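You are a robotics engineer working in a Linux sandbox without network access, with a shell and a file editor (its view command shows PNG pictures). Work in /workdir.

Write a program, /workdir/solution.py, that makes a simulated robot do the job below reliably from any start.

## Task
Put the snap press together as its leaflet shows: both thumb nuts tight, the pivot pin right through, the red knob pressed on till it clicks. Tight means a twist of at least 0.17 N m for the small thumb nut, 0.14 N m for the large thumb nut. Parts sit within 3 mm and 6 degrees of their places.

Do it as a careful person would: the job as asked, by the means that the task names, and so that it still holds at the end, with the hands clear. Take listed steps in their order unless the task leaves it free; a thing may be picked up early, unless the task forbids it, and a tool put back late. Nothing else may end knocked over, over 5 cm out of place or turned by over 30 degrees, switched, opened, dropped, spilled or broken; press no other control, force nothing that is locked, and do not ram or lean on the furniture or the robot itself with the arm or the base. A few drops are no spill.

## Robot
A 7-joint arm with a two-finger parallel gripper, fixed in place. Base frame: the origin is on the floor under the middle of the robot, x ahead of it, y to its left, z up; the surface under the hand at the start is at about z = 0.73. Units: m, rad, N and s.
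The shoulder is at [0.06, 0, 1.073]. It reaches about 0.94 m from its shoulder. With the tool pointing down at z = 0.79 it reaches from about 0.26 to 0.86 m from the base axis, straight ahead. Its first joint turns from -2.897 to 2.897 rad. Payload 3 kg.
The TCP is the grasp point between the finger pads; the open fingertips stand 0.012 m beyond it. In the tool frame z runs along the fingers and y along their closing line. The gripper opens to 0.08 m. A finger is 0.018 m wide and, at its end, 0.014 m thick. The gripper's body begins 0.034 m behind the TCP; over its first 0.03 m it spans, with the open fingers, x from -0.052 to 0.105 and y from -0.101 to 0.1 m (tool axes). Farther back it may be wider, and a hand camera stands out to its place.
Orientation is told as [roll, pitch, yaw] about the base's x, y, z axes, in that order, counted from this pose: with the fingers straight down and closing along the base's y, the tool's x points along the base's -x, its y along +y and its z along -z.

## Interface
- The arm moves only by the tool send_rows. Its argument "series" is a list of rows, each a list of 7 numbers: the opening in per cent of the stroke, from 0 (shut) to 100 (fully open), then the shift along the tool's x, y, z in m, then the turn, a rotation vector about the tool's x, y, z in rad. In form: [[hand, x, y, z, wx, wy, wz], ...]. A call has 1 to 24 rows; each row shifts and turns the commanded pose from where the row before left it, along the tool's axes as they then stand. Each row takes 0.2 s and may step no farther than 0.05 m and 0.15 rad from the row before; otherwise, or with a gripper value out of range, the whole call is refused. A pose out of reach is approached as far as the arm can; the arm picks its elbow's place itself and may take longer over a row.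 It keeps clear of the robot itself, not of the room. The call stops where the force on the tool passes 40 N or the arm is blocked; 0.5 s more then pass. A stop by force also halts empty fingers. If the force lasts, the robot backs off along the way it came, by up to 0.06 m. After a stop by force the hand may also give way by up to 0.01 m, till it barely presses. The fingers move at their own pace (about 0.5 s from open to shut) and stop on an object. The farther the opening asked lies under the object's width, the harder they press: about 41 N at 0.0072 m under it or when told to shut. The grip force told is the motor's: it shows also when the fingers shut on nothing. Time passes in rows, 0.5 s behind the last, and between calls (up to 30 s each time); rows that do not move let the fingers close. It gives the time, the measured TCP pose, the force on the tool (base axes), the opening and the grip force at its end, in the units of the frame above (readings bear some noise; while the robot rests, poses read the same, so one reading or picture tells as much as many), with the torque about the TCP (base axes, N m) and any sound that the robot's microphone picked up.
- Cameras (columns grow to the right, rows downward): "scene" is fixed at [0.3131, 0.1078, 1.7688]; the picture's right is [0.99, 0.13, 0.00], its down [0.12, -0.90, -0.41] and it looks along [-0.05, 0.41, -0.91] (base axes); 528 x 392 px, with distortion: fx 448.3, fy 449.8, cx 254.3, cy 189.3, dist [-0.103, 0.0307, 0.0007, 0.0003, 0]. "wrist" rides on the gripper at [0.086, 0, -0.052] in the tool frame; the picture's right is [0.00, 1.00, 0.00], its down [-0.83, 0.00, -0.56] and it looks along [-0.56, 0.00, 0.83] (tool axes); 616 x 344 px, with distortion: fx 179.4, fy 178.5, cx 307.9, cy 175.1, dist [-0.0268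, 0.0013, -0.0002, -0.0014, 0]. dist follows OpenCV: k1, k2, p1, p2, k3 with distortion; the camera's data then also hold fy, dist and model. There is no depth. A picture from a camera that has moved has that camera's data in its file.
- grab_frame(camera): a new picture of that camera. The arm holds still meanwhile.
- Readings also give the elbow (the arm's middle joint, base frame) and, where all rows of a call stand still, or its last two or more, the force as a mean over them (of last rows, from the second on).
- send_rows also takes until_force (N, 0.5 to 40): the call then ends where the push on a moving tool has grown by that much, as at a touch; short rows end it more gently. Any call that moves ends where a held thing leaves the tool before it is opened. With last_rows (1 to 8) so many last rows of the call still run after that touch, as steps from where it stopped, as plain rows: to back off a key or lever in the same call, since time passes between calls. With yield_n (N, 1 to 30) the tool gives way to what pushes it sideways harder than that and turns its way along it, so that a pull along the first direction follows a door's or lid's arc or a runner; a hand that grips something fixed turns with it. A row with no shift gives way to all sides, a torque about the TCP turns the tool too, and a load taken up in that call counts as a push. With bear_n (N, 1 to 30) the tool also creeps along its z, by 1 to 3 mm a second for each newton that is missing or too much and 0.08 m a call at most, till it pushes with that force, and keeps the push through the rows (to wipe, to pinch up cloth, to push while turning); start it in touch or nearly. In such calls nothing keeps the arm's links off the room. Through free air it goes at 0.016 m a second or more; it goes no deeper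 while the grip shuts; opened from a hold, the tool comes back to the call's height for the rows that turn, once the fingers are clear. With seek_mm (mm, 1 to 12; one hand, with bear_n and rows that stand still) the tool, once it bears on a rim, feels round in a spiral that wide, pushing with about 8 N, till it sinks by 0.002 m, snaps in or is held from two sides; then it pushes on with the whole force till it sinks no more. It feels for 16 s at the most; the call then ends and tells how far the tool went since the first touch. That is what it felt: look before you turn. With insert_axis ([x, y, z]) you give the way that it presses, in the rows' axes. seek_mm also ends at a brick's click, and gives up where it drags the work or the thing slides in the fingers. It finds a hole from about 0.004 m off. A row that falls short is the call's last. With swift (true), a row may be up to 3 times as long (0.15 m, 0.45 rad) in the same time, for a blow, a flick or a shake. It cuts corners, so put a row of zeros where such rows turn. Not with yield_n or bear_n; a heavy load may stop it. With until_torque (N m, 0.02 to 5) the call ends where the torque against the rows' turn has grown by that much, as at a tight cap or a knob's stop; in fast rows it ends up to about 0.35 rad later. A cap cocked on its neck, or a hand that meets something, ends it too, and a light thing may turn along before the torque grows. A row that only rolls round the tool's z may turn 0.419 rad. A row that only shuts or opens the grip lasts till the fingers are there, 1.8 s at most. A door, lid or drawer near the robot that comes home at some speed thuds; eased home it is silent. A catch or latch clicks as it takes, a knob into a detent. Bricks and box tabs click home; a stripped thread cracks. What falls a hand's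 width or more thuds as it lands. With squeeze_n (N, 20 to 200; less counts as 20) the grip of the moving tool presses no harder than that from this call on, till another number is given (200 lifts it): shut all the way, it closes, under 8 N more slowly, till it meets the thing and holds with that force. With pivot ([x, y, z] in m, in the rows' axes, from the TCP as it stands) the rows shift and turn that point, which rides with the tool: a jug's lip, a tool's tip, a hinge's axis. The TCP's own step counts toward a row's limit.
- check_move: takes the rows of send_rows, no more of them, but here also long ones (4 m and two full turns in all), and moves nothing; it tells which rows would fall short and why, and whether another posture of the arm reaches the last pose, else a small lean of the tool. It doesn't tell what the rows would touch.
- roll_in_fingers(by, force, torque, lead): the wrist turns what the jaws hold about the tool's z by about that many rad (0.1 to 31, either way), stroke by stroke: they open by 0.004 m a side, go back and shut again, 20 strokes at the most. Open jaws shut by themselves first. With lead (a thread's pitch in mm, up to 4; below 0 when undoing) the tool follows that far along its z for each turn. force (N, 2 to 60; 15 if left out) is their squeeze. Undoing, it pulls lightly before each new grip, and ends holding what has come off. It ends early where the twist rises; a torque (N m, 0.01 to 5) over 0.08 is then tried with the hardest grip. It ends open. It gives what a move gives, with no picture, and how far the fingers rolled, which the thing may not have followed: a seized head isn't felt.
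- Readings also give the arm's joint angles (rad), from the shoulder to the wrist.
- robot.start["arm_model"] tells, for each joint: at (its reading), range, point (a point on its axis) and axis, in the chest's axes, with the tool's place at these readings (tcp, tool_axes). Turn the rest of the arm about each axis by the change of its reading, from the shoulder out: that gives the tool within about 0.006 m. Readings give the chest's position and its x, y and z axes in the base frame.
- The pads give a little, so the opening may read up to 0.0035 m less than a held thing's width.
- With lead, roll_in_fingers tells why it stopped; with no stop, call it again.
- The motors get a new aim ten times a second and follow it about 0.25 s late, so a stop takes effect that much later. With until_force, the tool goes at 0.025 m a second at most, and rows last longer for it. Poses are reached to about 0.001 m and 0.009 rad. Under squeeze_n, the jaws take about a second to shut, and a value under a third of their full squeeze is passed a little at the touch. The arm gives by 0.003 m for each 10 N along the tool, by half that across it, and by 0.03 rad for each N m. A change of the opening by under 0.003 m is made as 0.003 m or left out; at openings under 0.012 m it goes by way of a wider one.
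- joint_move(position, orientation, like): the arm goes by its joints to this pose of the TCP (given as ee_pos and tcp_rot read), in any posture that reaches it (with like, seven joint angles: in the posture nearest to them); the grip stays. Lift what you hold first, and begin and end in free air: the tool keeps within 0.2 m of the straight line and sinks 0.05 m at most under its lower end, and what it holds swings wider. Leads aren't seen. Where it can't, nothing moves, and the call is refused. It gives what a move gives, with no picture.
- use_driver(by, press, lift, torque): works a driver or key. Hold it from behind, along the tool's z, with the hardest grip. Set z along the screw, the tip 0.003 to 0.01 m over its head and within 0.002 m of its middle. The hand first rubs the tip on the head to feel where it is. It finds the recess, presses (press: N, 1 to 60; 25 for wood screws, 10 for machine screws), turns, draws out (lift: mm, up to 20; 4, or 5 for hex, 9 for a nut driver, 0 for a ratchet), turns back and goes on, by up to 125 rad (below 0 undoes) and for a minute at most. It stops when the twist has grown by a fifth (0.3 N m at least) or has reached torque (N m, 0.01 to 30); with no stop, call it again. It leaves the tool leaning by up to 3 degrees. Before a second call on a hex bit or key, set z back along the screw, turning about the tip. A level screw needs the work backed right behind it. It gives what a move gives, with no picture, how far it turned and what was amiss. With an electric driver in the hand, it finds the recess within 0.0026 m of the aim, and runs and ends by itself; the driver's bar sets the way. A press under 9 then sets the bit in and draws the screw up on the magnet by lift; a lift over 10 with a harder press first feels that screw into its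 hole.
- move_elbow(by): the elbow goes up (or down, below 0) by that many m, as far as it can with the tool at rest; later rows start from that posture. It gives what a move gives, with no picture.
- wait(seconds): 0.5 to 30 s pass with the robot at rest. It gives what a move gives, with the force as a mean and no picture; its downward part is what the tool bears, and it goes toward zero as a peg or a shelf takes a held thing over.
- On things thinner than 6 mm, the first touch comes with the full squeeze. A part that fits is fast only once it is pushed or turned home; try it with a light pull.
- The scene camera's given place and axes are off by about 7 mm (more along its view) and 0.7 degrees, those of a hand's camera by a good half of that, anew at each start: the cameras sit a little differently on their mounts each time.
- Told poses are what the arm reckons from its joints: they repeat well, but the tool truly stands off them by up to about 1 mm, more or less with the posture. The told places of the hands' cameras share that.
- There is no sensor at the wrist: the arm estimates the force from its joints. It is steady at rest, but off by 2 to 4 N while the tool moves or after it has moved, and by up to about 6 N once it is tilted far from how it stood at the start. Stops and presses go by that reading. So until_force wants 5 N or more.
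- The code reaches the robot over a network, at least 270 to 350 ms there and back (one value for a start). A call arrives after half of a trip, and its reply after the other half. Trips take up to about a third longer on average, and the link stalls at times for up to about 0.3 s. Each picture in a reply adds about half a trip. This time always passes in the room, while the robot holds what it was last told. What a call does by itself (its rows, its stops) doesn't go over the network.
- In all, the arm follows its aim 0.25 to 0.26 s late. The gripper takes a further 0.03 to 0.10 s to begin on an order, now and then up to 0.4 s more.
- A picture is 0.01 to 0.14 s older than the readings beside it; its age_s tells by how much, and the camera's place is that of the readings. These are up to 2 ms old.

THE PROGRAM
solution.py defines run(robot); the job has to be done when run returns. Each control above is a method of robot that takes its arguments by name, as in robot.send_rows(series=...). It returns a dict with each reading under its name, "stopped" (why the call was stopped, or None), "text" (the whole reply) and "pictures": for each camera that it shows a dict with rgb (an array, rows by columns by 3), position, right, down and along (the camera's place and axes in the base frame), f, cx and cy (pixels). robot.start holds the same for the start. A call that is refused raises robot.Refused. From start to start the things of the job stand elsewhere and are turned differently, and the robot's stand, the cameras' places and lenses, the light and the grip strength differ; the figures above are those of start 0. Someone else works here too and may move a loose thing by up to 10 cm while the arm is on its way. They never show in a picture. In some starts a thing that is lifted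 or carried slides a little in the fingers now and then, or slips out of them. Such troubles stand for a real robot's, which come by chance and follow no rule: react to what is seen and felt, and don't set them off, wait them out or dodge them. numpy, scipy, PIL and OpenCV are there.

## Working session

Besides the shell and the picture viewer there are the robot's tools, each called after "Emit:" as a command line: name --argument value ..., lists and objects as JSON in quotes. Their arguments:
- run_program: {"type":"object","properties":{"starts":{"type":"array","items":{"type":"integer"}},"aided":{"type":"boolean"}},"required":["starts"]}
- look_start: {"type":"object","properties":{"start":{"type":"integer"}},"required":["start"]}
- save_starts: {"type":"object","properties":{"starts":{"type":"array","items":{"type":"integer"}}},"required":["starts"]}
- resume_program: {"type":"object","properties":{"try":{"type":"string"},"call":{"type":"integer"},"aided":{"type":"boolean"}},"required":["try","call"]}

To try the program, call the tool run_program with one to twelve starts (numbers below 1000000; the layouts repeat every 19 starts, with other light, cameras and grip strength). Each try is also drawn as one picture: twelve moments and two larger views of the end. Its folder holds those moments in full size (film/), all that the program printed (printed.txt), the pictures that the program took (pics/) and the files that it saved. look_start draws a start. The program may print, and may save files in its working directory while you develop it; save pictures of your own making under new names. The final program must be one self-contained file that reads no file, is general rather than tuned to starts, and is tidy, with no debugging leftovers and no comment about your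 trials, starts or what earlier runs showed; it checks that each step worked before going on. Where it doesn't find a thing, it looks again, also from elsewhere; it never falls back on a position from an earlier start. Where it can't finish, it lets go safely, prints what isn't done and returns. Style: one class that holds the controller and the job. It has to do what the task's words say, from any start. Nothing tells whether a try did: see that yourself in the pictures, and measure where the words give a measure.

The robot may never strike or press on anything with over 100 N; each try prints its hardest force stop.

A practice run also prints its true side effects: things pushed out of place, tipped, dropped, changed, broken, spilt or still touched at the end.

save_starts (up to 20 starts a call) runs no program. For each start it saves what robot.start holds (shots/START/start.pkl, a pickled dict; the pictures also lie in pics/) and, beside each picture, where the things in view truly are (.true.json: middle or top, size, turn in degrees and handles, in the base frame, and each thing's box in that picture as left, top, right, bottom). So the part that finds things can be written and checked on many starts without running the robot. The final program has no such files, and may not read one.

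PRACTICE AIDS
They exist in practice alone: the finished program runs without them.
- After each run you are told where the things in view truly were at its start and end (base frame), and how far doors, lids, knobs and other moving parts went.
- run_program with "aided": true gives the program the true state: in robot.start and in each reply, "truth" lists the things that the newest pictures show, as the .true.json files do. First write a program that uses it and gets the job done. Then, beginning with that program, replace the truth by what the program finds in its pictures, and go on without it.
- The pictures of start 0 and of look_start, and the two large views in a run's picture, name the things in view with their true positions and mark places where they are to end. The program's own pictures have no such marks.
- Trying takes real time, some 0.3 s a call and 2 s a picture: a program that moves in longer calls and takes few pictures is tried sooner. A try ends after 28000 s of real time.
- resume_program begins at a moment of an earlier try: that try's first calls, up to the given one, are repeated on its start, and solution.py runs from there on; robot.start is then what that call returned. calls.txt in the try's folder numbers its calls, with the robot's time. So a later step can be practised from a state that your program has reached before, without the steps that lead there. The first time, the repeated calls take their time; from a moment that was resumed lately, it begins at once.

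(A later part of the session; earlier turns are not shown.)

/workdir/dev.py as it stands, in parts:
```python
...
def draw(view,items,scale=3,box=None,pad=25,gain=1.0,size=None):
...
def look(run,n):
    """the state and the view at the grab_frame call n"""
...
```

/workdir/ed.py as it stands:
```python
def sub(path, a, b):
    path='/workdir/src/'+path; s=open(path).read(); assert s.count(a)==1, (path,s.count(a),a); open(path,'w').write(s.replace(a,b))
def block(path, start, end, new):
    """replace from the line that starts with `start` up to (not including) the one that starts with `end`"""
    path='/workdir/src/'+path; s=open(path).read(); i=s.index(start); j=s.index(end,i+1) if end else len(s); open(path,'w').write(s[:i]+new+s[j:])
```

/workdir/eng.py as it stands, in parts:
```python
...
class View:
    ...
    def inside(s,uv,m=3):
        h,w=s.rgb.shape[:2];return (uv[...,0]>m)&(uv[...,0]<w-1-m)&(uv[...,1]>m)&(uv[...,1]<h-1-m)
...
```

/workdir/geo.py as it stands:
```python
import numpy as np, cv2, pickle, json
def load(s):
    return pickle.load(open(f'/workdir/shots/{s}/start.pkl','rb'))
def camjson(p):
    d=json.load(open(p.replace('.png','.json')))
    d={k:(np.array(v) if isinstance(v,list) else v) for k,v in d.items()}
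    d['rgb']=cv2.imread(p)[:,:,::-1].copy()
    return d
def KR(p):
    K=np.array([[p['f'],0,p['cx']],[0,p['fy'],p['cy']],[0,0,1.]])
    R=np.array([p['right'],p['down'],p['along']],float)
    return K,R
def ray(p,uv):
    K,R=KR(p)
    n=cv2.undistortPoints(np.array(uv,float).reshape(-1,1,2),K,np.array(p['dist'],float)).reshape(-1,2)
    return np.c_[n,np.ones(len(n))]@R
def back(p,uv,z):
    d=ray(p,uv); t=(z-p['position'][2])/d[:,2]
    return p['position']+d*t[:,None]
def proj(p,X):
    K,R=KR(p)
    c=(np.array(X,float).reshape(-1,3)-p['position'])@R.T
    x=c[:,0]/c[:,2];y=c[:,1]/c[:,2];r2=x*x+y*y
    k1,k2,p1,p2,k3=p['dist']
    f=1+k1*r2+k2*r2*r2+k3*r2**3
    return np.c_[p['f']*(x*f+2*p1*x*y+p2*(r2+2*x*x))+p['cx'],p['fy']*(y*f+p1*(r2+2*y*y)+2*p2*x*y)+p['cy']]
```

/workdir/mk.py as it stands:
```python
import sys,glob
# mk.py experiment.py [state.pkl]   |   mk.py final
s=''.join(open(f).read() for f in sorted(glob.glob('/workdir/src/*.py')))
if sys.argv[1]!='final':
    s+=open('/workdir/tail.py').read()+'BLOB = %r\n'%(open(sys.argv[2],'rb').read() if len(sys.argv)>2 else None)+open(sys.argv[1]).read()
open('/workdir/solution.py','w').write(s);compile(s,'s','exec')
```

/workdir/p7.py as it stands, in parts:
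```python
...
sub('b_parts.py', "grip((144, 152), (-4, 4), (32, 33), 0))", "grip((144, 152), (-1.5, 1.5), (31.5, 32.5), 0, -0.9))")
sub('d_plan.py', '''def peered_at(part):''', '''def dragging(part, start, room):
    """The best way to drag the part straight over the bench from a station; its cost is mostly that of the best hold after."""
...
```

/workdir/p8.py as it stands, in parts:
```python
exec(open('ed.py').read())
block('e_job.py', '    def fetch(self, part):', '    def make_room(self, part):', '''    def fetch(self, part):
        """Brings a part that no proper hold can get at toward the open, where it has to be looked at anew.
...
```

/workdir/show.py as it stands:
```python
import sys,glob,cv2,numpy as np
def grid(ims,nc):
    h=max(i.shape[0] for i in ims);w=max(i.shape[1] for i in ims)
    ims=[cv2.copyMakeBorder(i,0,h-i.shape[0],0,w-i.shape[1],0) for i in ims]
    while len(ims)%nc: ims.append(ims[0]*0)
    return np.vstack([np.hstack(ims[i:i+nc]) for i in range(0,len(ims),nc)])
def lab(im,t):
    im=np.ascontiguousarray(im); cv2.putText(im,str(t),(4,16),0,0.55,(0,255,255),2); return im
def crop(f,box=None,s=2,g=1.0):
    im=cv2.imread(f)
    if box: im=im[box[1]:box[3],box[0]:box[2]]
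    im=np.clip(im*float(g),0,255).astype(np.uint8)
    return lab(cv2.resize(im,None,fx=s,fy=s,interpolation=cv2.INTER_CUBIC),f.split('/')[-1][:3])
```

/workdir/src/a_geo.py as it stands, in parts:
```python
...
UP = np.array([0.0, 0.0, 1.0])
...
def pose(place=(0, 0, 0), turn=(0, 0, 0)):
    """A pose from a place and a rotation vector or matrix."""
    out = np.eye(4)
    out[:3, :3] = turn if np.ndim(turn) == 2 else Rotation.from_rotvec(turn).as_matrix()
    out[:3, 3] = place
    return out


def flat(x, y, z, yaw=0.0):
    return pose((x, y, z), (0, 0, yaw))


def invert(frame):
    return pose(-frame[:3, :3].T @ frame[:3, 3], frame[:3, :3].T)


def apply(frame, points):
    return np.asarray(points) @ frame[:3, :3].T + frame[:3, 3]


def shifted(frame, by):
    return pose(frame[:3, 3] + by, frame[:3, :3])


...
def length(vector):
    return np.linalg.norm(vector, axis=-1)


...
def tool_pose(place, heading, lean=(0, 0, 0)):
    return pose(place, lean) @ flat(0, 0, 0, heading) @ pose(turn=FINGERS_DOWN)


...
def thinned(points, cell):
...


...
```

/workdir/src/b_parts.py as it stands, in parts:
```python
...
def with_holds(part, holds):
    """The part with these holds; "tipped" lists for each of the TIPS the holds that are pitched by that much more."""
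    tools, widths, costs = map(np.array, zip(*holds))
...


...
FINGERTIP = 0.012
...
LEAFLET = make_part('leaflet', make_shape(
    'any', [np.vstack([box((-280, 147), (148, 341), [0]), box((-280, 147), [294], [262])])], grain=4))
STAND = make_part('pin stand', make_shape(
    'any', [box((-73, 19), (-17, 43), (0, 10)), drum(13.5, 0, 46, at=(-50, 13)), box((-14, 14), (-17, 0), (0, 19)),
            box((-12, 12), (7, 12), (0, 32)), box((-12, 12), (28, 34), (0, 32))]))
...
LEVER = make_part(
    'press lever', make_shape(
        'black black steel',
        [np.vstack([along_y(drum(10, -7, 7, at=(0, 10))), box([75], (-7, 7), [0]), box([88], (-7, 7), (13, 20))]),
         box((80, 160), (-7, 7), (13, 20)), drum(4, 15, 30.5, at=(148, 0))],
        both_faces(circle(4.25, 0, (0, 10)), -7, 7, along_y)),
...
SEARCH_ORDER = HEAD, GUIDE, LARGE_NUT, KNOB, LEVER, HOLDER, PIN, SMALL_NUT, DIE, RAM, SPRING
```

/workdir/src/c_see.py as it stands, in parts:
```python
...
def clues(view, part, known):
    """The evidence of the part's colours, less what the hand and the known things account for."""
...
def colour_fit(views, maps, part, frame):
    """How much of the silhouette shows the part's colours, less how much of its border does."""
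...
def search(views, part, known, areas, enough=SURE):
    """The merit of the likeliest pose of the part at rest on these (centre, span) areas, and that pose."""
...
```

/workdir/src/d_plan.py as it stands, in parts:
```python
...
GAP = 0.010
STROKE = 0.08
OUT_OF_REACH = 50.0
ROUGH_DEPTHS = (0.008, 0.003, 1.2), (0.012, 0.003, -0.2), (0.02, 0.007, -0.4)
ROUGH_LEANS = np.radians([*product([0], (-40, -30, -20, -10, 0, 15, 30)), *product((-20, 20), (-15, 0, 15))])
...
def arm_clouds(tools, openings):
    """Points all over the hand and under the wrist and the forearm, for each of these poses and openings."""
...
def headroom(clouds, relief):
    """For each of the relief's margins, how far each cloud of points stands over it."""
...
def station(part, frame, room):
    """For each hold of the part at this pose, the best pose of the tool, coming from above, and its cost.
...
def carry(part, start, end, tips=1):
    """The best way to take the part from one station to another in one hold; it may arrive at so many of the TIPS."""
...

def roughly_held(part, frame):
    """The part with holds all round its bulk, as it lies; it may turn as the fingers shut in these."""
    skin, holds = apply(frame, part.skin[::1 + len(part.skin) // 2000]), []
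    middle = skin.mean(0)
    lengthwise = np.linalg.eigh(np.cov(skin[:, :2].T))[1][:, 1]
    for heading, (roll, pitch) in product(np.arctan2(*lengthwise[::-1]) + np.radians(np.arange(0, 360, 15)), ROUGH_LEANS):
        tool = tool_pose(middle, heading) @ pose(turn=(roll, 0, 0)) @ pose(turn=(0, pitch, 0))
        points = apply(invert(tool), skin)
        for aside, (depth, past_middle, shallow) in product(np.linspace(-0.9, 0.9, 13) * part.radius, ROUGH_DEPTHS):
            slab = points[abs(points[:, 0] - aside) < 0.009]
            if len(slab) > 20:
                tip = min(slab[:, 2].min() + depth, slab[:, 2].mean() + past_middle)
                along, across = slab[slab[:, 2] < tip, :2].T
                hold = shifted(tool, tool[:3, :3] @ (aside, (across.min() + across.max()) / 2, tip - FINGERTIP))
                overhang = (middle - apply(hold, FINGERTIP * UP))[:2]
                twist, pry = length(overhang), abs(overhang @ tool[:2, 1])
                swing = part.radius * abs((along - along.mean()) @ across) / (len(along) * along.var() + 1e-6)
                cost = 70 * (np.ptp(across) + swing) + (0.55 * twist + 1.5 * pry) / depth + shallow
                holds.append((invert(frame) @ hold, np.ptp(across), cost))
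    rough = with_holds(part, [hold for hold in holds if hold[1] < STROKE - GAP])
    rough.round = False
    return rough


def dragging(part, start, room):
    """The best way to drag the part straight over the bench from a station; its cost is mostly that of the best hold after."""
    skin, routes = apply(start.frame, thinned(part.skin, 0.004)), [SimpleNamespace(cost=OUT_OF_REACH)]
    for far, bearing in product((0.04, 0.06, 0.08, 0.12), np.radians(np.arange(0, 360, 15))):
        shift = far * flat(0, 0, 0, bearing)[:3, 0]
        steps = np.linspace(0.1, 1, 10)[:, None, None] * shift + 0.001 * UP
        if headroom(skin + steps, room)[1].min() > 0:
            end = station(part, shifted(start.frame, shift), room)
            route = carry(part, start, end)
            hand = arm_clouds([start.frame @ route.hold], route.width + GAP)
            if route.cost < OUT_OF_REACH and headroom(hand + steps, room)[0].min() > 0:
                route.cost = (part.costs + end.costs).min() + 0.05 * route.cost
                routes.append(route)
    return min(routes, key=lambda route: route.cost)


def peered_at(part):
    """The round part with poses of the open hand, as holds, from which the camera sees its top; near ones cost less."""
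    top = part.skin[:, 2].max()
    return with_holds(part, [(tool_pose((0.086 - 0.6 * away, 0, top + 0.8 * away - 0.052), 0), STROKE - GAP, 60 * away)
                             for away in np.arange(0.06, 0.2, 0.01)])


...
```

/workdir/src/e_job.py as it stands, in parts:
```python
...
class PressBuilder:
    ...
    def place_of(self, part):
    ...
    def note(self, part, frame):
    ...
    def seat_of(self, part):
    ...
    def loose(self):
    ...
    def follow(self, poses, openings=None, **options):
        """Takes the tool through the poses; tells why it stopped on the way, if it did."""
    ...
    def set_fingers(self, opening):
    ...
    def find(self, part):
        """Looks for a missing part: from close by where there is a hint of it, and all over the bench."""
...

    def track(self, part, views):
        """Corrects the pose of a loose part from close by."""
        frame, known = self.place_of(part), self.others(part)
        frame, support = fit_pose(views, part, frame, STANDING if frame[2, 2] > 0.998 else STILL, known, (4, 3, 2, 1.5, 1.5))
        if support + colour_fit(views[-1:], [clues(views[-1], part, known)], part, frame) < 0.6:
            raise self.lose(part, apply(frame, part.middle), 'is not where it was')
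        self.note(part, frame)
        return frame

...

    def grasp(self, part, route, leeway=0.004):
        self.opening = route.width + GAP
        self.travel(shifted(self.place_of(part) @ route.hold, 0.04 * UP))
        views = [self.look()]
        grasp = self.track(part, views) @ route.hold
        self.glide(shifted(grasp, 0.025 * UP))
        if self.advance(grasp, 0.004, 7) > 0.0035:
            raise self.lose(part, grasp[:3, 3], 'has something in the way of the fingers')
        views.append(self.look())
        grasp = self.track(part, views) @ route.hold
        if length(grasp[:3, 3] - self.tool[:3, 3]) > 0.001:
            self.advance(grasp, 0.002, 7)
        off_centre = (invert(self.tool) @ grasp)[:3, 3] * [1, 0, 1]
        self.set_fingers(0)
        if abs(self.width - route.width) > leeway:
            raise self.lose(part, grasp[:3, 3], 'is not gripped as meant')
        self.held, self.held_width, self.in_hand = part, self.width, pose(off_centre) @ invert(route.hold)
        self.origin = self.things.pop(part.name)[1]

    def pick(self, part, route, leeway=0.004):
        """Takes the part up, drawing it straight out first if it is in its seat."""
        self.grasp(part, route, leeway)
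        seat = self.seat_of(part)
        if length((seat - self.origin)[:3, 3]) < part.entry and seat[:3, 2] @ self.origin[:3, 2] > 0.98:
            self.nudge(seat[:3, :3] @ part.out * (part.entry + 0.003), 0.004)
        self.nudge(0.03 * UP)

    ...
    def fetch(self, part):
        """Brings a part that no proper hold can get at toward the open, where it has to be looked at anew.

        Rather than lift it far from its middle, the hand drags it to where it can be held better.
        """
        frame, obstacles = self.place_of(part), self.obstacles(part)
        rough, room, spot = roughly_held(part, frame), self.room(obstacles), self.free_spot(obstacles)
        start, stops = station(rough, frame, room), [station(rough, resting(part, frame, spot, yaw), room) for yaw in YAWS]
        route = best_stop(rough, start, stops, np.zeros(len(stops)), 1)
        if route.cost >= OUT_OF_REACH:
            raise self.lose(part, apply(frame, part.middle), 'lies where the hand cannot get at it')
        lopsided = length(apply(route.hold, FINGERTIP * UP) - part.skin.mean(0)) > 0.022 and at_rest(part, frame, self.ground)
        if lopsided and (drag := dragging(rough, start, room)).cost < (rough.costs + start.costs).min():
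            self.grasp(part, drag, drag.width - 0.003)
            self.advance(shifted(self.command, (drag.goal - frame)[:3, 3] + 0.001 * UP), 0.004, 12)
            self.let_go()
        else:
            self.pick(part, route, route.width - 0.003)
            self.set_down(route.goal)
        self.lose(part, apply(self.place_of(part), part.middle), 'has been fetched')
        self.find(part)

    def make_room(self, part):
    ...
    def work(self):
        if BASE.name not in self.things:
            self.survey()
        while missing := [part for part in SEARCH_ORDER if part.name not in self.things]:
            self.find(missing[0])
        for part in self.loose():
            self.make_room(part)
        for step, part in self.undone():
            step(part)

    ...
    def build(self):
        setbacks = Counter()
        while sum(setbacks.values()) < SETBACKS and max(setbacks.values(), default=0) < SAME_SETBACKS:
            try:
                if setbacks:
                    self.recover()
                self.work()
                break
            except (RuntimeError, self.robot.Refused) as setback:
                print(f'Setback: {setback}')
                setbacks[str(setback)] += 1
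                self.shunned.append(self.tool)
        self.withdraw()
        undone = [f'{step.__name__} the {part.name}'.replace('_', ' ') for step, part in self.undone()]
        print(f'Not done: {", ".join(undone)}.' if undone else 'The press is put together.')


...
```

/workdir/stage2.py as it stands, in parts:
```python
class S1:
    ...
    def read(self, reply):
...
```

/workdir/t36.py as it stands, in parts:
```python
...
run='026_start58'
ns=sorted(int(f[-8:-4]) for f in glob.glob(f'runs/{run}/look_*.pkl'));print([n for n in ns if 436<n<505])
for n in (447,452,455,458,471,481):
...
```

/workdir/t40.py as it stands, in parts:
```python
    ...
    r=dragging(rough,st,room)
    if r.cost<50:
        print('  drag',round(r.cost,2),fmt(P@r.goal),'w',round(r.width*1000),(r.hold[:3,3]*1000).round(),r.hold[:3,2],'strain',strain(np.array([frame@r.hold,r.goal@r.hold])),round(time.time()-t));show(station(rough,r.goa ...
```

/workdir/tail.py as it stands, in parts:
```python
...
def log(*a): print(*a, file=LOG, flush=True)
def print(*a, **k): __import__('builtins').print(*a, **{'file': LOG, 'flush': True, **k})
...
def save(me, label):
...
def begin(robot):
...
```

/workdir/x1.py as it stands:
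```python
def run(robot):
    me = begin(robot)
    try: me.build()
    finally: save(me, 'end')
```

```bash
cd /workdir && sed -n 1,75p runs/029_start73/log.txt | grep -v -E 'track|!!|parking press|plan press lever pivot' | cut -c1-170; cat > t43.py <<'EOF'
exec(open('dev.py').read())
run=sys.argv[1]
ns=sorted(int(f[-8:-4]) for f in glob.glob(f'runs/{run}/look_*.pkl'))
ims=[]
for n in [k for k in ns if k>=int(sys.argv[2])][:12]:
    me,v=look(run,n)
    im=draw(v,[(LEAFLET,me.place_of(LEAFLET)),(STAND,me.place_of(STAND))],box=(0,0,616,344),scale=0.72,gain=1.2)
    cv2.putText(im,str(n),(3,20),0,.7,(0,255,255),2);ims.append(im)
cv2.imwrite('tmp.png',np.vstack([np.hstack(ims[i:i+3]) for i in range(0,len(ims)-2,3)]))
EOF
python3 t43.py 029_start73 0
```

```text
== fit press lever state 313
 plan press lever: cost 50.01 w14 hold [58.  0. 17.] goal [-59.86   0.05 146.95][-0.   1.7  0.1] lean 2 heading 90 (0.2s)
== fetch press lever state 313
  #314 t740 20  p=[254.4  121.15  69.83] F=[ 1.   0.1 -1.9] Tz=0.03 w=23.1/0  
    fit press lever s=0.76 d(tool)=[ 0.   -0.1   0.11] r=[-0.   0.   0.1] -> [118.92 121.87  -0.52][-0.   0.   1.8]
    colour 0.75
  #317 t743 2  p=[254.61 121.92  53.93] F=[-0.   0.8 -0.4] Tz=0.09 w=23.1/0  
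  #318 t745 7 {'until_force': 7} p=[254.68 121.55  28.63] F=[ 0.9  0.4 -0.4] Tz=0.02 w=23.1/0  
    advance -> 0.0
    fit press lever s=0.80 d(tool)=[0.03 0.05 0.01] r=[-0. -0. -0.] -> [118.95 121.78  -0.56][-0.  -0.   1.8]
    colour 0.64
  #321 t749 3  p=[254.47 122.61  28.83] F=[ 1.3 -0.2 -1. ] Tz=0.03 w=0.0/33  
Setback: the press lever is not gripped as meant
== recover  state 321
  #322 t750 3  p=[254.47 122.61  28.73] F=[ 1.3 -0.1 -0.8] Tz=0.03 w=0.0/33  
  #323 t752 4  p=[254.4  122.01  78.33] F=[ 1.6  0.7 -1.8] Tz=-0.02 w=0.0/33  
== find press lever state 323
  #324 t758 24  p=[228.03  24.01 133.59] F=[ 1.1  0.1 -0.5] Tz=0.00 w=79.8/0  
  #325 t760 5  p=[223.52  10.86 140.6 ] F=[0.8 1.1 0.5] Tz=0.11 w=79.8/0  
  #328 t766 19  p=[223.38  10.86 139.6 ] F=[ 0.1  1.  -0.6] Tz=-0.08 w=79.8/0  
  #331 t773 19  p=[223.59  11.07 139.2 ] F=[-0.4 -0.1 -0.9] Tz=-0.05 w=79.8/0  
    colour 0.86
    search press lever 2.66 [123.01 109.61  -0.75][-0.   0.  15.7] 4.6s
    rummage press lever 2.39 [122.97 109.73  -0.91][ 0.2  0.  15.7] 14.7s
== fit press lever state 333
 plan press lever: cost 50.01 w14 hold [58.  0. 17.] goal [-59.86   0.05 146.95][-0.   1.7  0.1] lean 2 heading 90 (0.1s)
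== fetch press lever state 333
  #334 t809 14  p=[201.93 130.16  67.23] F=[ 0.4  0.1 -0.5] Tz=0.13 w=44.8/0  
    fit press lever s=0.72 d(tool)=[-0.1  -0.01 -0.07] r=[ 0.  -0.  -0.1] -> [122.98 109.39  -0.74][-0.   0.  15.8]
    colour 0.66
  #337 t812 2  p=[202.99 129.8   50.83] F=[-0.5 -0.1 -0.6] Tz=0.11 w=44.8/0  
  #338 t814 7 {'until_force': 7} p=[202.35 129.43  26.43] F=[-0.6 -0.1 -1.3] Tz=0.07 w=44.8/0  
    advance -> -0.2
    fit press lever s=0.82 d(tool)=[ 0.17  0.08 -0.15] r=[ 0.  0. -0.] -> [123.1  109.38  -0.54][-0.  -0.  15.9]
    colour 0.60
  #341 t818 3  p=[201.64 130.56  28.93] F=[-1.8 -1.3  3.1] Tz=0.10 w=13.6/44  
  #342 t821 11 {'until_force': 12} p=[240.05 119.77  29.13] F=[-2.2 -0.2  2.9] Tz=0.01 w=13.6/44  
    advance -> 0.9
  #343 t822 3  p=[240.54 119.42  26.93] F=[-1.1 -1.7 -1. ] Tz=0.12 w=23.6/0  
  #344 t824 3  p=[240.54 119.44  61.23] F=[ 0.1  0.6 -2.5] Tz=-0.09 w=23.6/0  
== find press lever state 344
  #345 t830 24  p=[219.1   56.68 143.47] F=[-0.6  0.6 -1.2] Tz=-0.03 w=79.6/0  
  #346 t834 15  p=[205.06  15.46 159.  ] F=[ 0.9  0.8 -1.7] Tz=0.12 w=79.6/0  
  #349 t840 19  p=[204.7   15.24 149.1 ] F=[ 2.2 -0.1 -1.1] Tz=0.04 w=79.6/0  
  #352 t847 19  p=[205.62  14.74 139.7 ] F=[0.6 1.5 0.3] Tz=-0.05 w=79.6/0  
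    colour -0.82
    search press lever 2.27 [198.79  44.17  -0.72][-0.   0.  61.2] 5.4s
    rummage press lever 1.67 [217.34  78.11  -1.17][ 0.4  0.1 61.3] 9.6s
 plan press lever: cost 0.87 w14 hold [56.57 -0.   18.11] goal [-59.86   0.05 146.95][-0.   1.7  0.1] lean 8 heading 90 (0.1s)
  #355 t867 10  p=[225.43  94.68  58.05] F=[ 0.4  1.1 -0.8] Tz=0.15 w=23.8/0  
    fit press lever s=0.87 d(tool)=[ 0.02 -0.2  -0.04] r=[-0.   0.   0.1] -> [198.51  44.34  -0.68][-0.   0.  61.1]
    colour 0.71
  #358 t870 2  p=[225.57  93.96  42.65] F=[ 1.2 -0.4 -1.3] Tz=0.07 w=23.8/0  
  #359 t872 7 {'until_force': 7} p=[225.08  94.01  17.45] F=[ 1.2 -0.1 -1.7] Tz=0.02 w=23.8/0  
    advance -> 0.0
    fit press lever s=0.88 d(tool)=[-0.09 -0.01 -0.21] r=[0. 0. 0.] -> [198.44  44.25  -0.52][-0.   0.  61.1]
    colour 0.64
  #362 t876 3  p=[225.22  94.01  17.65] F=[ 1.1 -0.6 -1.8] Tz=-0.02 w=13.8/44  
```

View /workdir/tmp.png

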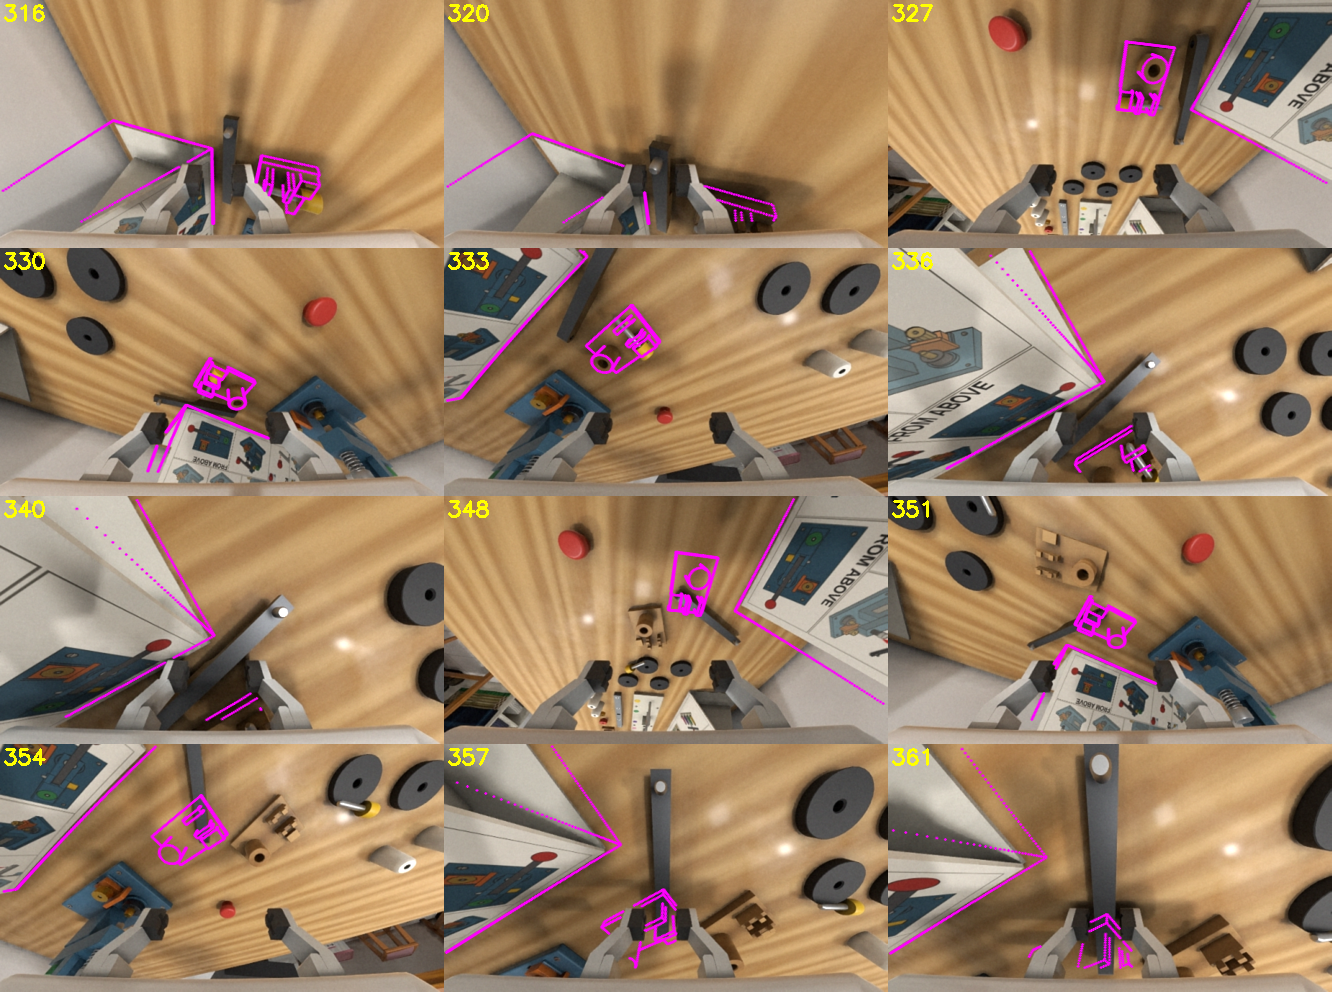

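```bash
cd /workdir && cat > p9.py <<'EOF'
exec(open('ed.py').read())
block('d_plan.py', "                along, across = slab[", "    rough = with_holds(", '''                along, across, inside = (slab[slab[:, 2] < tip] - tip * UP).T
                hold = shifted(tool, tool[:3, :3] @ (aside, (across.min() + across.max()) / 2, tip - FINGERTIP))
                overhang = (middle - apply(hold, FINGERTIP * UP))[:2]
                twist, pry = length(overhang), abs(overhang @ tool[:2, 1])
                swing = part.radius * abs((along - along.mean()) @ across) / (len(along) * along.var() + 1e-6)
                cost = 70 * np.ptp(across) + 150 * swing + (0.55 * twist + 1.5 * pry) / depth + shallow
                if np.ptp(across) - np.ptp(across[inside < max(inside.min() + 1e-6, -0.003)]) < 0.002:
                    holds.append((invert(frame) @ hold, np.ptp(across), cost))
''')
block('d_plan.py', "def dragging(", "def peered_at(", '''def dragging(part, start, room):
    """The best way to drag the part straight over the bench from a station to where it can be held better, if any."""
    skin, routes = apply(start.frame, thinned(part.skin, 0.004)), []
    for far, bearing in product((0.04, 0.06, 0.08, 0.12), np.radians(np.arange(0, 360, 15))):
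        shift = far * flat(0, 0, 0, bearing)[:3, 0]
        steps = np.linspace(0.1, 1, 10)[:, None, None] * shift + 0.001 * UP
        if headroom(skin + steps, room)[1].min() > 0:
            end = station(part, shifted(start.frame, shift), room)
            route, gain = carry(part, start, end), (part.costs + start.costs).min() - (part.costs + end.costs).min()
            hand = arm_clouds([start.frame @ route.hold], route.width + GAP)
            if gain > 0.5 and route.cost < OUT_OF_REACH and headroom(hand + steps, room)[0].min() > 0:
                routes.append((0.3 * route.cost - gain, route))
    return min(routes, key=first, default=(0, None))[1]


''')
sub('e_job.py', '''        if lopsided and (drag := dragging(rough, start, room)).cost < (rough.costs + start.costs).min():
            self.grasp(part, drag, drag.width - 0.003)
''', '''        if lopsided and (drag := dragging(rough, start, room)):
            self.grasp(part, drag, roughly=True)
''')
sub('e_job.py', "self.pick(part, route, route.width - 0.003)", "self.pick(part, route, roughly=True)")
sub('e_job.py', '''has been fetched')
        self.find(part)
''', '''has been fetched')
        self.find_missing()
''')
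sub('e_job.py', '''        while missing := [part for part in SEARCH_ORDER if part.name not in self.things]:
            self.find(missing[0])
        for part in self.loose():''', '''        self.find_missing()
        for part in self.loose():''')
sub('e_job.py', '''    def track(self, part, views):''', '''    def find_missing(self):
        while missing := [part for part in SEARCH_ORDER if part.name not in self.things]:
            self.find(missing[0])

    def track(self, part, views):''')
sub('e_job.py', "def grasp(self, part, route, leeway=0.004):\n", '''def grasp(self, part, route, roughly=False):
        """Takes hold of the part, slowly if it may turn in the fingers."""
''')
sub('e_job.py', '''        self.set_fingers(0)
        if abs(self.width - route.width) > leeway:''', '''        if roughly:
            openings = list(np.arange(self.opening, 0.012, -0.003))
            self.follow([self.command] * len(openings), openings)
        self.set_fingers(0)
        if self.width < 0.003 or abs(self.width - route.width) > 0.004 and not roughly:''')
sub('e_job.py', "def pick(self, part, route, leeway=0.004):", "def pick(self, part, route, roughly=False):")
sub('e_job.py', "self.grasp(part, route, leeway)", "self.grasp(part, route, roughly)")
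sub('e_job.py', "except (RuntimeError, self.robot.Refused) as setback:", "except (RuntimeError, LookupError, ValueError, self.robot.Refused) as setback:")
EOF
python3 p9.py; sed -i 's/if r.cost<50:/if r:/; s/(.028_start73.,355))/("028_start73",355),("029_start73",333))/' t40.py; python3 t40.py
```

```text
313 [118.92 121.64  -0.44][-0.   0.   1.9]
    7.33 3.06 16 [149.  -2.  23.] y [ 0.   -0.94 -0.34] z [-0.    0.34 -0.94]
    7.34 3.06 16 [149.  -2.  23.] y [-0.    0.94  0.34] z [-0.    0.34 -0.94]
  drag 11.16 [153.57 101.67  -0.43][-0.   0.   1.9] w 16 [149.  -2.  23.] [-0.    0.34 -0.94] strain [0.73 0.29] 5
    6.15 2.57 15 [97. -3. 25.] y [ 0.   -0.94 -0.34] z [-0.    0.34 -0.94]
    6.24 2.57 15 [97. -3. 25.] y [-0.    0.94  0.34] z [-0.    0.34 -0.94]
333 [124.6  131.93  -0.53][-0.  -0.  -1.5]
    7.65 3.06 16 [149.  -2.  23.] y [ 0.   -0.94 -0.34] z [-0.    0.34 -0.94]
    7.65 3.06 16 [149.  -2.  23.] y [-0.    0.94  0.34] z [-0.    0.34 -0.94]
  drag 11.47 [176.59 101.98  -0.51][-0.  -0.  -1.5] w 16 [149.  -2.  23.] [-0.    0.34 -0.94] strain [1.02 0.27] 4
    6.0 2.57 15 [97. -3. 25.] y [ 0.   -0.94 -0.34] z [-0.    0.34 -0.94]
    6.01 2.57 15 [97. -3. 25.] y [-0.    0.94  0.34] z [-0.    0.34 -0.94]
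354 [-137.89   97.69   -0.75][-0.  -0.   8.3]
    17.31 11.95 16 [147.  -7.  32.] y [-0.47  0.81  0.34] z [-0.39  0.16 -0.91]
    32.8 29.35 8 [149.  -6.  35.] y [-0.97 -0.26  0.  ] z [-0. -0. -1.]
  drag 35.61 [-77.89  97.73  -0.75][-0.  -0.   8.3] w 8 [149.  -6.  35.] [-0. -0. -1.] strain [2.32 2.81] 5
    10.19 5.15 15 [115.  -4.  27.] y [ 0.   -0.94 -0.34] z [-0.26  0.33 -0.91]
    10.19 5.15 15 [115.  -4.  27.] y [-0.    0.94  0.34] z [-0.26  0.33 -0.91]
335 [107.45 110.37   6.15][89.  19.9 19.7]
    10.55 9.8 14 [-14.   9.  17.] y [-0.44 -0.01 -0.9 ] z [-0.   -1.    0.01]
    10.55 9.8 14 [-14.   9.  17.] y [0.44 0.01 0.9 ] z [-0.   -1.    0.01]
355 [110.02 112.08   7.58][89.1 19.5 19.1]
    19.74 17.58 42 [49.  9. 10.] y [-0.66 -0.01 -0.75] z [ 0.13 -0.99 -0.1 ]
    19.77 18.21 17 [-10.  11.  19.] y [-0.66 -0.01 -0.75] z [ 0.   -1.    0.01]
333 [123.01 109.61  -0.75][-0.   0.  15.7]
    22.06 20.27 38 [32. -1. 21.] y [-0.71  0.71 -0.  ] z [ 0.12  0.12 -0.98]
    22.28 20.07 37 [50. -1. 25.] y [-0.71  0.71 -0.  ] z [ 0.12  0.12 -0.98]
  drag 25.07 [161.66  99.29  -0.75][-0.   0.  15.7] w 39 [143.   3.  24.] [ 0.25  0.43 -0.87] strain [1.12 1.49] 3
    7.03 2.95 16 [71. -3. 26.] y [ 0.   -0.94 -0.34] z [-0.    0.34 -0.94]
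    7.03 2.95 16 [71. -3. 26.] y [-0.    0.94  0.34] z [-0.    0.34 -0.94]
```

```bash
cd /workdir && cat > p10.py <<'EOF'
exec(open('ed.py').read())
block('d_plan.py', "def roughly_held(", "def dragging(", '''def roughly_held(part, frame):
    """The part with holds all round its bulk, as it lies; they cost more far from its middle or with a pad's rim on a slope."""
    skin, holds = apply(frame, part.skin[::1 + len(part.skin) // 2000]), []
    middle, lengthwise = skin.mean(0), np.linalg.eigh(np.cov(skin[:, :2].T))[1][:, 1]
    for heading, (roll, pitch) in product(np.arctan2(*lengthwise[::-1]) + np.radians(np.arange(0, 360, 15)), ROUGH_LEANS):
        tool = tool_pose(middle, heading) @ pose(turn=(roll, 0, 0)) @ pose(turn=(0, pitch, 0))
        points = apply(invert(tool), skin)
        for aside, (depth, past_middle, shallow) in product(np.linspace(-0.9, 0.9, 13) * part.radius, ROUGH_DEPTHS):
            slab = points[abs(points[:, 0] - aside) < 0.009]
            tip = min(slab[:, 2].min() + depth, slab[:, 2].mean() + past_middle) if len(slab) > 20 else -np.inf
            across, inner = (slab[(abs(slab[:, 0] - aside) < 0.009 - rim) & (slab[:, 2] < tip - rim), 1] for rim in (0, 0.003))
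            if len(inner) and np.ptp(across) < STROKE - GAP:
                hold = tool @ flat(aside, (across.min() + across.max()) / 2, tip - FINGERTIP)
                overhang = (middle - apply(hold, FINGERTIP * UP))[:2]
                leverage = (0.55 * length(overhang) + 1.5 * abs(overhang @ tool[:2, 1])) / depth
                slope = max(np.ptp(across) - np.ptp(inner) - 0.001, 0)
                holds.append((invert(frame) @ hold, np.ptp(across), 70 * np.ptp(across) + 2000 * slope + leverage + shallow))
    rough = with_holds(part, holds)
    rough.round = False
    return rough


''')
sub('d_plan.py', '''        if headroom(skin + steps, room)[1].min() > 0:
''', '''        rooms = headroom(skin + steps, room)
        if min(rooms[0].min(), rooms[2, 3:].min()) > 0:
''')
EOF
python3 p10.py; python3 t40.py
```

```text
313 [118.92 121.64  -0.44][-0.   0.   1.9]
    7.28 3.01 16 [149.  -2.  23.] y [ 0.   -0.94 -0.34] z [-0.    0.34 -0.94]
    7.29 3.01 16 [149.  -2.  23.] y [-0.    0.94  0.34] z [-0.    0.34 -0.94]
  drag 11.96 [157.56 111.32  -0.44][-0.   0.   1.9] w 16 [149.  -2.  23.] [-0.    0.34 -0.94] strain [0.73 1.14] 7
    5.8 2.17 15 [97. -3. 25.] y [ 0.   -0.94 -0.34] z [-0.    0.34 -0.94]
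    5.81 2.17 15 [97. -3. 25.] y [-0.    0.94  0.34] z [-0.    0.34 -0.94]
333 [124.6  131.93  -0.53][-0.  -0.  -1.5]
    7.59 3.01 16 [149.  -2.  23.] y [ 0.   -0.94 -0.34] z [-0.    0.34 -0.94]
    7.6 3.01 16 [149.  -2.  23.] y [-0.    0.94  0.34] z [-0.    0.34 -0.94]
  drag 11.54 [159.26 111.96  -0.52][-0.  -0.  -1.5] w 16 [149.  -2.  23.] [-0.    0.34 -0.94] strain [1.02 0.38] 6
    5.83 2.17 15 [97. -3. 25.] y [-0.    0.94  0.34] z [-0.    0.34 -0.94]
    6.0 2.17 15 [97. -3. 25.] y [ 0.   -0.94 -0.34] z [-0.    0.34 -0.94]
354 [-137.89   97.69   -0.75][-0.  -0.   8.3]
    24.68 21.23 8 [149.  -6.  35.] y [-0.97 -0.26  0.  ] z [-0. -0. -1.]
    24.94 19.58 16 [147.  -7.  32.] y [-0.47  0.81  0.34] z [-0.39  0.16 -0.91]
  drag 28.06 [-97.89  97.72  -0.75][-0.  -0.   8.3] w 8 [149.  -6.  35.] [-0. -0. -1.] strain [2.32 2.4 ] 8
    11.57 7.58 18 [153.  -4.  30.] y [ 0.24 -0.91 -0.34] z [-0.09  0.33 -0.94]
    11.58 7.58 18 [153.  -4.  30.] y [-0.24  0.91  0.34] z [-0.09  0.33 -0.94]
335 [107.45 110.37   6.15][89.  19.9 19.7]
    15.75 13.95 42 [49.  9. 10.] y [-0.66 -0.01 -0.75] z [ 0.13 -0.99 -0.1 ]
    17.34 16.23 42 [32.  9. 11.] y [-0.66 -0.01 -0.75] z [ 0.13 -0.99 -0.1 ]
355 [110.02 112.08   7.58][89.1 19.5 19.1]
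    16.11 13.95 42 [49.  9. 10.] y [-0.66 -0.01 -0.75] z [ 0.13 -0.99 -0.1 ]
    17.11 16.24 42 [32.  9. 11.] y [-0.66 -0.01 -0.75] z [ 0.13 -0.99 -0.1 ]
333 [123.01 109.61  -0.75][-0.   0.  15.7]
    19.88 18.09 38 [32. -1. 21.] y [-0.71  0.71 -0.  ] z [ 0.12  0.12 -0.98]
    21.71 19.5 37 [50. -1. 25.] y [-0.71  0.71 -0.  ] z [ 0.12  0.12 -0.98]
  drag 23.64 [183.01 109.66  -0.75][-0.   0.  15.7] w 32 [60. -2. 28.] [ 0.35  0.35 -0.87] strain [0.56 0.49] 4
    7.14 2.19 15 [94. -3. 25.] y [-0.    0.94  0.34] z [ 0.26  0.33 -0.91]
    7.53 2.48 16 [71. -3. 26.] y [ 0.   -0.94 -0.34] z [-0.    0.34 -0.94]
```

```bash
cd /workdir && python3 mk.py x1.py runs/027_start73/state_0313.pkl
```

```text
(no output)
```

Emit:
resume_program --try "027_start73" --call 313

```text
start 73: the program ran to its end; ended at 1225 s after 201 calls; force stops 0; side effects: none; picture: runs/030_start73/film.png
truly, at the start (base frame, m): die holder middle [0.248, 0.508, 0.74], turned 13.0 degrees; lower die middle [0.514, 0.412, 0.741], turned 48.0 degrees; hem guide middle [0.294, 0.616, 0.743], turned 162.0 degrees; press head middle [0.158, 0.609, 0.774], turned -37.0 degrees; return spring middle [0.644, 0.475, 0.743], turned 32.0 degrees; press ram middle [0.53, 0.632, 0.772], turned 139.0 degrees; press lever middle [0.748, 0.453, 0.745], turned -43.0 degrees; pivot pin middle [0.711, 0.396, 0.76], turned -41.0 degrees; small thumb nut middle [0.405, 0.441, 0.739], turned 87.0 degrees; large thumb nut middle [0.372, 0.383, 0.739], turned -6.0 degrees; palm knob middle [0.55, 0.316, 0.743], turned -168.0 degrees
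truly, at the end (base frame, m): die holder middle [0.523, 0.503, 0.754], turned -61.0 degrees; hem guide middle [0.56, 0.539, 0.757], turned -45.0 degrees; press head middle [0.481, 0.545, 0.855], turned -45.0 degrees; return spring middle [0.525, 0.502, 0.85], turned 25.0 degrees; press ram middle [0.524, 0.502, 0.833], turned 78.0 degrees; press lever middle [0.535, 0.489, 0.889], turned -46.0 degrees; pivot pin middle [0.478, 0.539, 0.887], turned -53.0 degrees; small thumb nut middle [0.563, 0.542, 0.765], turned -83.0 degrees; large thumb nut middle [0.442, 0.583, 0.847], turned 39.0 degrees; palm knob middle [0.586, 0.436, 0.905], turned -108.0 degrees; tool stand middle [0.691, 0.414, 0.753], turned -41.0 degrees; snap press leaflet middle [0.697, 0.679, 0.863], turned -45.0 degrees; cone seat middle [0.808, 0.225, 0.735], turned -45.0 degrees; cone seat middle [0.871, 0.288, 0.735], turned -45.0 degrees
```

```bash
cd /workdir && sed -n 1,95p runs/030_start73/log.txt | grep -v -E 'track|!!|parking press|plan press lever pivot|colour|advance' | cut -c1-150; grep -E '^Setback|^The press|^Not' runs/030_start73/log.txt
```

```text
== fit press lever state 313
 plan press lever: cost 50.01 w14 hold [58.  0. 17.] goal [-59.86   0.05 146.95][-0.   1.7  0.1] lean 2 heading 90 (0.1s)
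== fetch press lever state 313
  #314 t738 20  p=[267.2  124.48  64.63] F=[-0.1  0.9 -1.8] Tz=-0.04 w=26.1/0  
    fit press lever s=0.80 d(tool)=[0.03 0.03 0.07] r=[0. 0. 0.] -> [118.95 121.7   -0.53][-0.   0.   1.8]
  #317 t741 2  p=[267.13 124.12  48.63] F=[ 0.5  0.5 -1.8] Tz=0.00 w=26.1/0  
  #318 t744 7 {'until_force': 7} p=[268.47 124.46  23.53] F=[ 0.9  0.6 -2.6] Tz=0.02 w=26.1/0  
    fit press lever s=0.79 d(tool)=[-0.01 -0.08  0.  ] r=[0. 0. 0.] -> [118.94 121.82  -0.52][-0.  -0.   1.8]
  #321 t747 5  p=[268.19 124.46  23.23] F=[ 0.6  0.7 -2.9] Tz=0.01 w=15.2/17  
  #322 t749 3  p=[268.26 124.39  23.33] F=[ 0.7  0.1 -2.4] Tz=0.04 w=14.7/44  
  #323 t752 11 {'until_force': 12} p=[306.52 114.16  23.74] F=[-0.   1.  -0.6] Tz=0.02 w=14.5/44  
  #324 t754 3  p=[306.45 114.23  23.74] F=[ 1.   1.3 -0.8] Tz=0.02 w=24.5/0  
  #325 t755 3  p=[306.09 114.04  58.74] F=[ 0.7 -0.8 -1.2] Tz=0.03 w=24.5/0  
== find press lever state 325
  #326 t761 24  p=[214.53  22.39 150.5 ] F=[ 1.6  0.8 -1.1] Tz=-0.11 w=79.8/0  
  #327 t762 4  p=[206.69  14.54 158.6 ] F=[ 1.8  0.  -1.9] Tz=0.02 w=79.8/0  
  #330 t769 19  p=[207.18  14.89 148.5 ] F=[1.3 0.6 0.2] Tz=0.22 w=79.8/0  
  #333 t776 19  p=[206.54  14.95 139.6 ] F=[ 1.5  0.6 -0. ] Tz=0.10 w=79.8/0  
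    search press lever 2.72 [157.72 112.31  -0.67][-0.   0.   1.9] 5.2s
    rummage press lever 2.40 [157.68 112.39  -0.79][ 0.1 -0.1  1.8] 11.1s
 plan press lever: cost 50.01 w14 hold [58.  0. 17.] goal [-59.86   0.05 146.95][-0.   1.7  0.1] lean 2 heading 90 (0.1s)
== fetch press lever state 335
  #336 t813 24  p=[238.38  79.93  89.16] F=[-0.1  0.2 -1.2] Tz=0.06 w=25.7/0  
  #337 t817 13  p=[254.34 112.45  64.44] F=[-0.9 -0.4 -2.3] Tz=0.23 w=25.7/0  
    fit press lever s=0.82 d(tool)=[ 0.36  0.14 -0.13] r=[0. 0. 0.] -> [157.35 112.39  -0.49][-0.1  0.   1.8]
  #340 t820 2  p=[254.27 111.95  49.34] F=[ 0.4  1.1 -0.1] Tz=0.15 w=25.7/0  
  #341 t822 7 {'until_force': 7} p=[254.27 112.5   24.04] F=[ 0.4 -1.3 -0.7] Tz=0.13 w=25.7/0  
    fit press lever s=0.74 d(tool)=[-0.02  0.35 -0.16] r=[0. 0. 0.] -> [157.36 112.71  -0.2 ][-0.1  0.   1.8]
Setback: the press lever is not where it was
== recover  state 343
  #344 t826 3  p=[254.12 112.5   24.14] F=[ 0.6 -1.4 -0.8] Tz=0.13 w=35.7/0  
  #345 t828 4  p=[253.91 112.6   73.84] F=[ 0.2  0.9 -1.5] Tz=0.05 w=35.7/0  
== find press lever state 345
  #346 t831 11  p=[206.4   14.54 159.  ] F=[ 0.4 -0.1 -2.9] Tz=-0.12 w=79.8/0  
  #349 t838 19  p=[205.91  14.6  148.5 ] F=[-0.   0.7 -0.6] Tz=0.13 w=79.8/0  
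  #352 t844 19  p=[206.47  14.74 139.4 ] F=[ 0.6  0.1 -0.7] Tz=0.10 w=79.8/0  
    search press lever 2.73 [157.35 112.11  -0.47][-0.  -0.   1.9] 4.9s
    rummage press lever 2.38 [157.32 112.22  -0.44][ 0.4 -0.1  1.8] 15.5s
== fit press lever state 354
 plan press lever: cost 50.01 w14 hold [58.  0. 17.] goal [-59.86   0.05 146.95][-0.   1.7  0.1] lean 2 heading 90 (0.1s)
== fetch press lever state 354
  #355 t880 14  p=[253.35 112.31  64.54] F=[-0.1  0.5 -1. ] Tz=0.08 w=25.6/0  
    fit press lever s=0.81 d(tool)=[-0.1  -0.33  0.19] r=[ 0.  0. -0.] -> [157.24 112.46  -0.55][-0.  -0.   1.9]
  #358 t883 2  p=[253.28 112.23  48.84] F=[ 0.1  0.8 -1.3] Tz=0.05 w=25.6/0  
  #359 t886 7 {'until_force': 7} p=[253.13 112.49  23.44] F=[ 0.6  0.4 -1.6] Tz=0.07 w=25.6/0  
    fit press lever s=0.70 d(tool)=[-0.1   0.45  0.06] r=[-0. -0. -0.] -> [157.16 112.01  -0.75][-0.  -0.   1.9]
  #362 t890 5  p=[253.42 112.5   23.84] F=[ 1.   0.4 -1.3] Tz=0.11 w=15.3/17  
  #363 t891 3  p=[253.35 112.42  23.84] F=[ 0.8  0.2 -1.3] Tz=0.10 w=14.9/44  
  #364 t893 3  p=[254.05 112.73  53.74] F=[-0.4 -0.9 -4.1] Tz=-0.13 w=14.9/44  
  #365 t898 24  p=[-106.95 -124.52  156.19] F=[ 1.3  0.4 -4.8] Tz=-0.07 w=14.7/44  
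  #366 t901 9  p=[-222.71 -200.62   55.34] F=[ 0.6  0.5 -4.1] Tz=-0.01 w=14.7/44  
    refit press lever s=0.56 MOVED from 0.49 d=[-0.24  0.29  1.07] r=[0.1 2.2 0.2] -> [-221.63 -104.61   27.36][ -1.8  -1.5 -89. ] 0.4s
  #369 t905 7 {'until_force': 7} p=[-221.79 -201.98   30.54] F=[ 1.4  0.6 -4.2] Tz=-0.02 w=14.7/44  
  #370 t908 18 {'until_force': 6} p=[-221.72 -200.92   24.54] F=[ 0.4  1.  -4.8] Tz=0.04 w=14.7/44 stopped in row 11: TOUCH 
  #371 t910 3  p=[-221.79 -200.85   24.64] F=[ 0.4  1.3 -3. ] Tz=-0.06 w=24.8/0  
  #372 t912 3  p=[-221.22 -201.26   59.54] F=[ 0.1  1.7 -1.6] Tz=-0.07 w=24.8/0  
== find press lever state 372
  #373 t915 13  p=[-219.83 -179.42  139.83] F=[ 1.8  0.1 -1.5] Tz=-0.09 w=79.8/0  
  #376 t922 19  p=[-220.46 -178.65  139.72] F=[ 1.4  0.4 -1.1] Tz=0.00 w=79.8/0  
  #379 t928 19  p=[-220.39 -179.14  139.33] F=[-0.5  1.3 -1.3] Tz=0.15 w=79.8/0  
Setback: the press lever is not where it was
Setback: the pivot pin slipped out of the fingers
The press is put together.
```

```bash
cd /workdir && grep -B3 -A0 "^ !! track" runs/030_start73/log.txt | cut -c1-150; python3 - <<'EOF'
import glob,re
rows=[]
for f in glob.glob('/workdir/runs/02[4-9]*/log.txt')+glob.glob('/workdir/runs/03*/log.txt'):
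    L=open(f).read().split('\n')
    for i,l in enumerate(L):
        if l.startswith(' !! track'):
            s=re.search(r's=(\S+)',L[i-2]);c=re.search(r'colour (\S+)',L[i-1])
            rows.append((f.split('/')[-2],l[10:28],s and s.group(1),c and c.group(1)))
for r in sorted(rows): print(r)
EOF
python3 - <<'EOF'
exec(open('/workdir/ed.py').read())
sub('e_job.py', "if support + colour_fit(views[-1:], [clues(views[-1], part, known)], part, frame) < 0.6:", "if support + max(colour_fit(views[-1:], [clues(views[-1], part, known)], part, frame), -0.1) < 0.6:")
EOF
python3 mk.py x1.py
```

```text
    advance -> -0.2
    fit press lever s=0.74 d(tool)=[-0.02  0.35 -0.16] r=[0. 0. 0.] -> [157.36 112.71  -0.2 ][-0.1  0.   1.8]
    colour -0.26
 !! track press lever  the press lever is not where it was
('024_start31', 'large thumb nut  t', '0.14', '-0.99')
('024_start34', 'die holder  the di', '0.15', '-0.99')
('024_start35', 'large thumb nut  t', '0.14', '-0.99')
('024_start35', 'pivot pin  the piv', '0.18', '-0.44')
('024_start36', 'palm knob  the pal', '0.15', '-0.99')
('024_start38', 'return spring  the', '0.16', '-0.94')
('025_start41', 'return spring  the', '0.22', '-0.96')
('026_start59', 'press lever  the p', '0.21', '0.11')
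('026_start60', 'palm knob  the pal', '0.24', '-0.99')
('026_start68', 'return spring  the', '0.21', '-0.96')
('026_start70', 'lower die  the low', '0.28', '-0.97')
('028_start73', 'pivot pin  the piv', '0.36', '-0.66')
('030_start73', 'press lever  the p', '0.74', '-0.26')
```

```bash
cd /workdir && grep -E "^== fit press lever" runs/027_start72/log.txt; cat > x6.py <<'EOF'
def run(robot):
    me = begin(robot)
    me.note(LEVER, me.seat_of(LEVER)); me.fitted.append(LEVER.name)
    try: me.build()
    finally: save(me, 'end')
EOF
n=$(grep -E "^== fit press lever" runs/027_start72/log.txt | head -1 | awk '{print $NF}'); python3 mk.py x6.py runs/027_start72/state_$(printf %04d $n).pkl
```

```text
== fit press lever state 343
```

Emit:
resume_program --try "027_start72" --call 343

```text
start 72: the program ran to its end; ended at 1075 s after 156 calls; force stops 0; side effects: none; picture: runs/031_start72/film.png
truly, at the start (base frame, m): die holder middle [0.232, 0.518, 0.74], turned -169.0 degrees; lower die middle [0.432, 0.736, 0.741], turned 160.0 degrees; hem guide middle [0.1, 0.591, 0.743], turned 135.0 degrees; press head middle [0.301, 0.7, 0.774], turned 107.0 degrees; return spring middle [0.713, 0.286, 0.743], turned -175.0 degrees; press ram middle [0.525, 0.35, 0.772], turned 127.0 degrees; press lever middle [0.573, 0.377, 0.745], turned -38.0 degrees; pivot pin middle [0.663, 0.411, 0.76], turned -47.0 degrees; small thumb nut middle [0.411, 0.479, 0.739], turned -42.0 degrees; large thumb nut middle [0.46, 0.384, 0.739], turned -67.0 degrees; palm knob middle [0.497, 0.271, 0.743], turned 97.0 degrees
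truly, at the end (base frame, m): hem guide middle [0.524, 0.573, 0.757], turned -44.0 degrees; press head middle [0.446, 0.58, 0.855], turned -45.0 degrees; press ram middle [0.488, 0.537, 0.833], turned 143.0 degrees; press lever middle [0.499, 0.525, 0.889], turned -45.0 degrees; small thumb nut middle [0.528, 0.577, 0.765], turned -113.0 degrees; large thumb nut middle [0.407, 0.619, 0.847], turned -51.0 degrees; palm knob middle [0.551, 0.473, 0.905], turned -131.0 degrees; tool stand middle [0.645, 0.43, 0.753], turned -47.0 degrees; snap press leaflet middle [0.635, 0.734, 0.863], turned -45.0 degrees; cone seat middle [0.772, 0.26, 0.735], turned -45.0 degrees; cone seat middle [0.836, 0.324, 0.735], turned -45.0 degrees
```

```bash
cd /workdir && grep -E '^==|^Setback|^The press|^Not' runs/031_start72/log.txt | cut -c1-100
```

```text
== fit pivot pin state 343
== push_through pivot pin state 366
== fit palm knob state 370
Setback: the palm knob is not where it was
== recover  state 373
Setback: the press lever is not on its seat
== recover  state 378
== find palm knob state 380
== find press lever state 389
== park pivot pin  state 399
== fit press lever state 416
== fit pivot pin state 442
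== push_through pivot pin state 464
== fit palm knob state 469
== press_on  state 487
The press is put together.
== end state 499
```

```bash
cd /workdir && python3 mk.py x1.py
```

```text
(no output)
```

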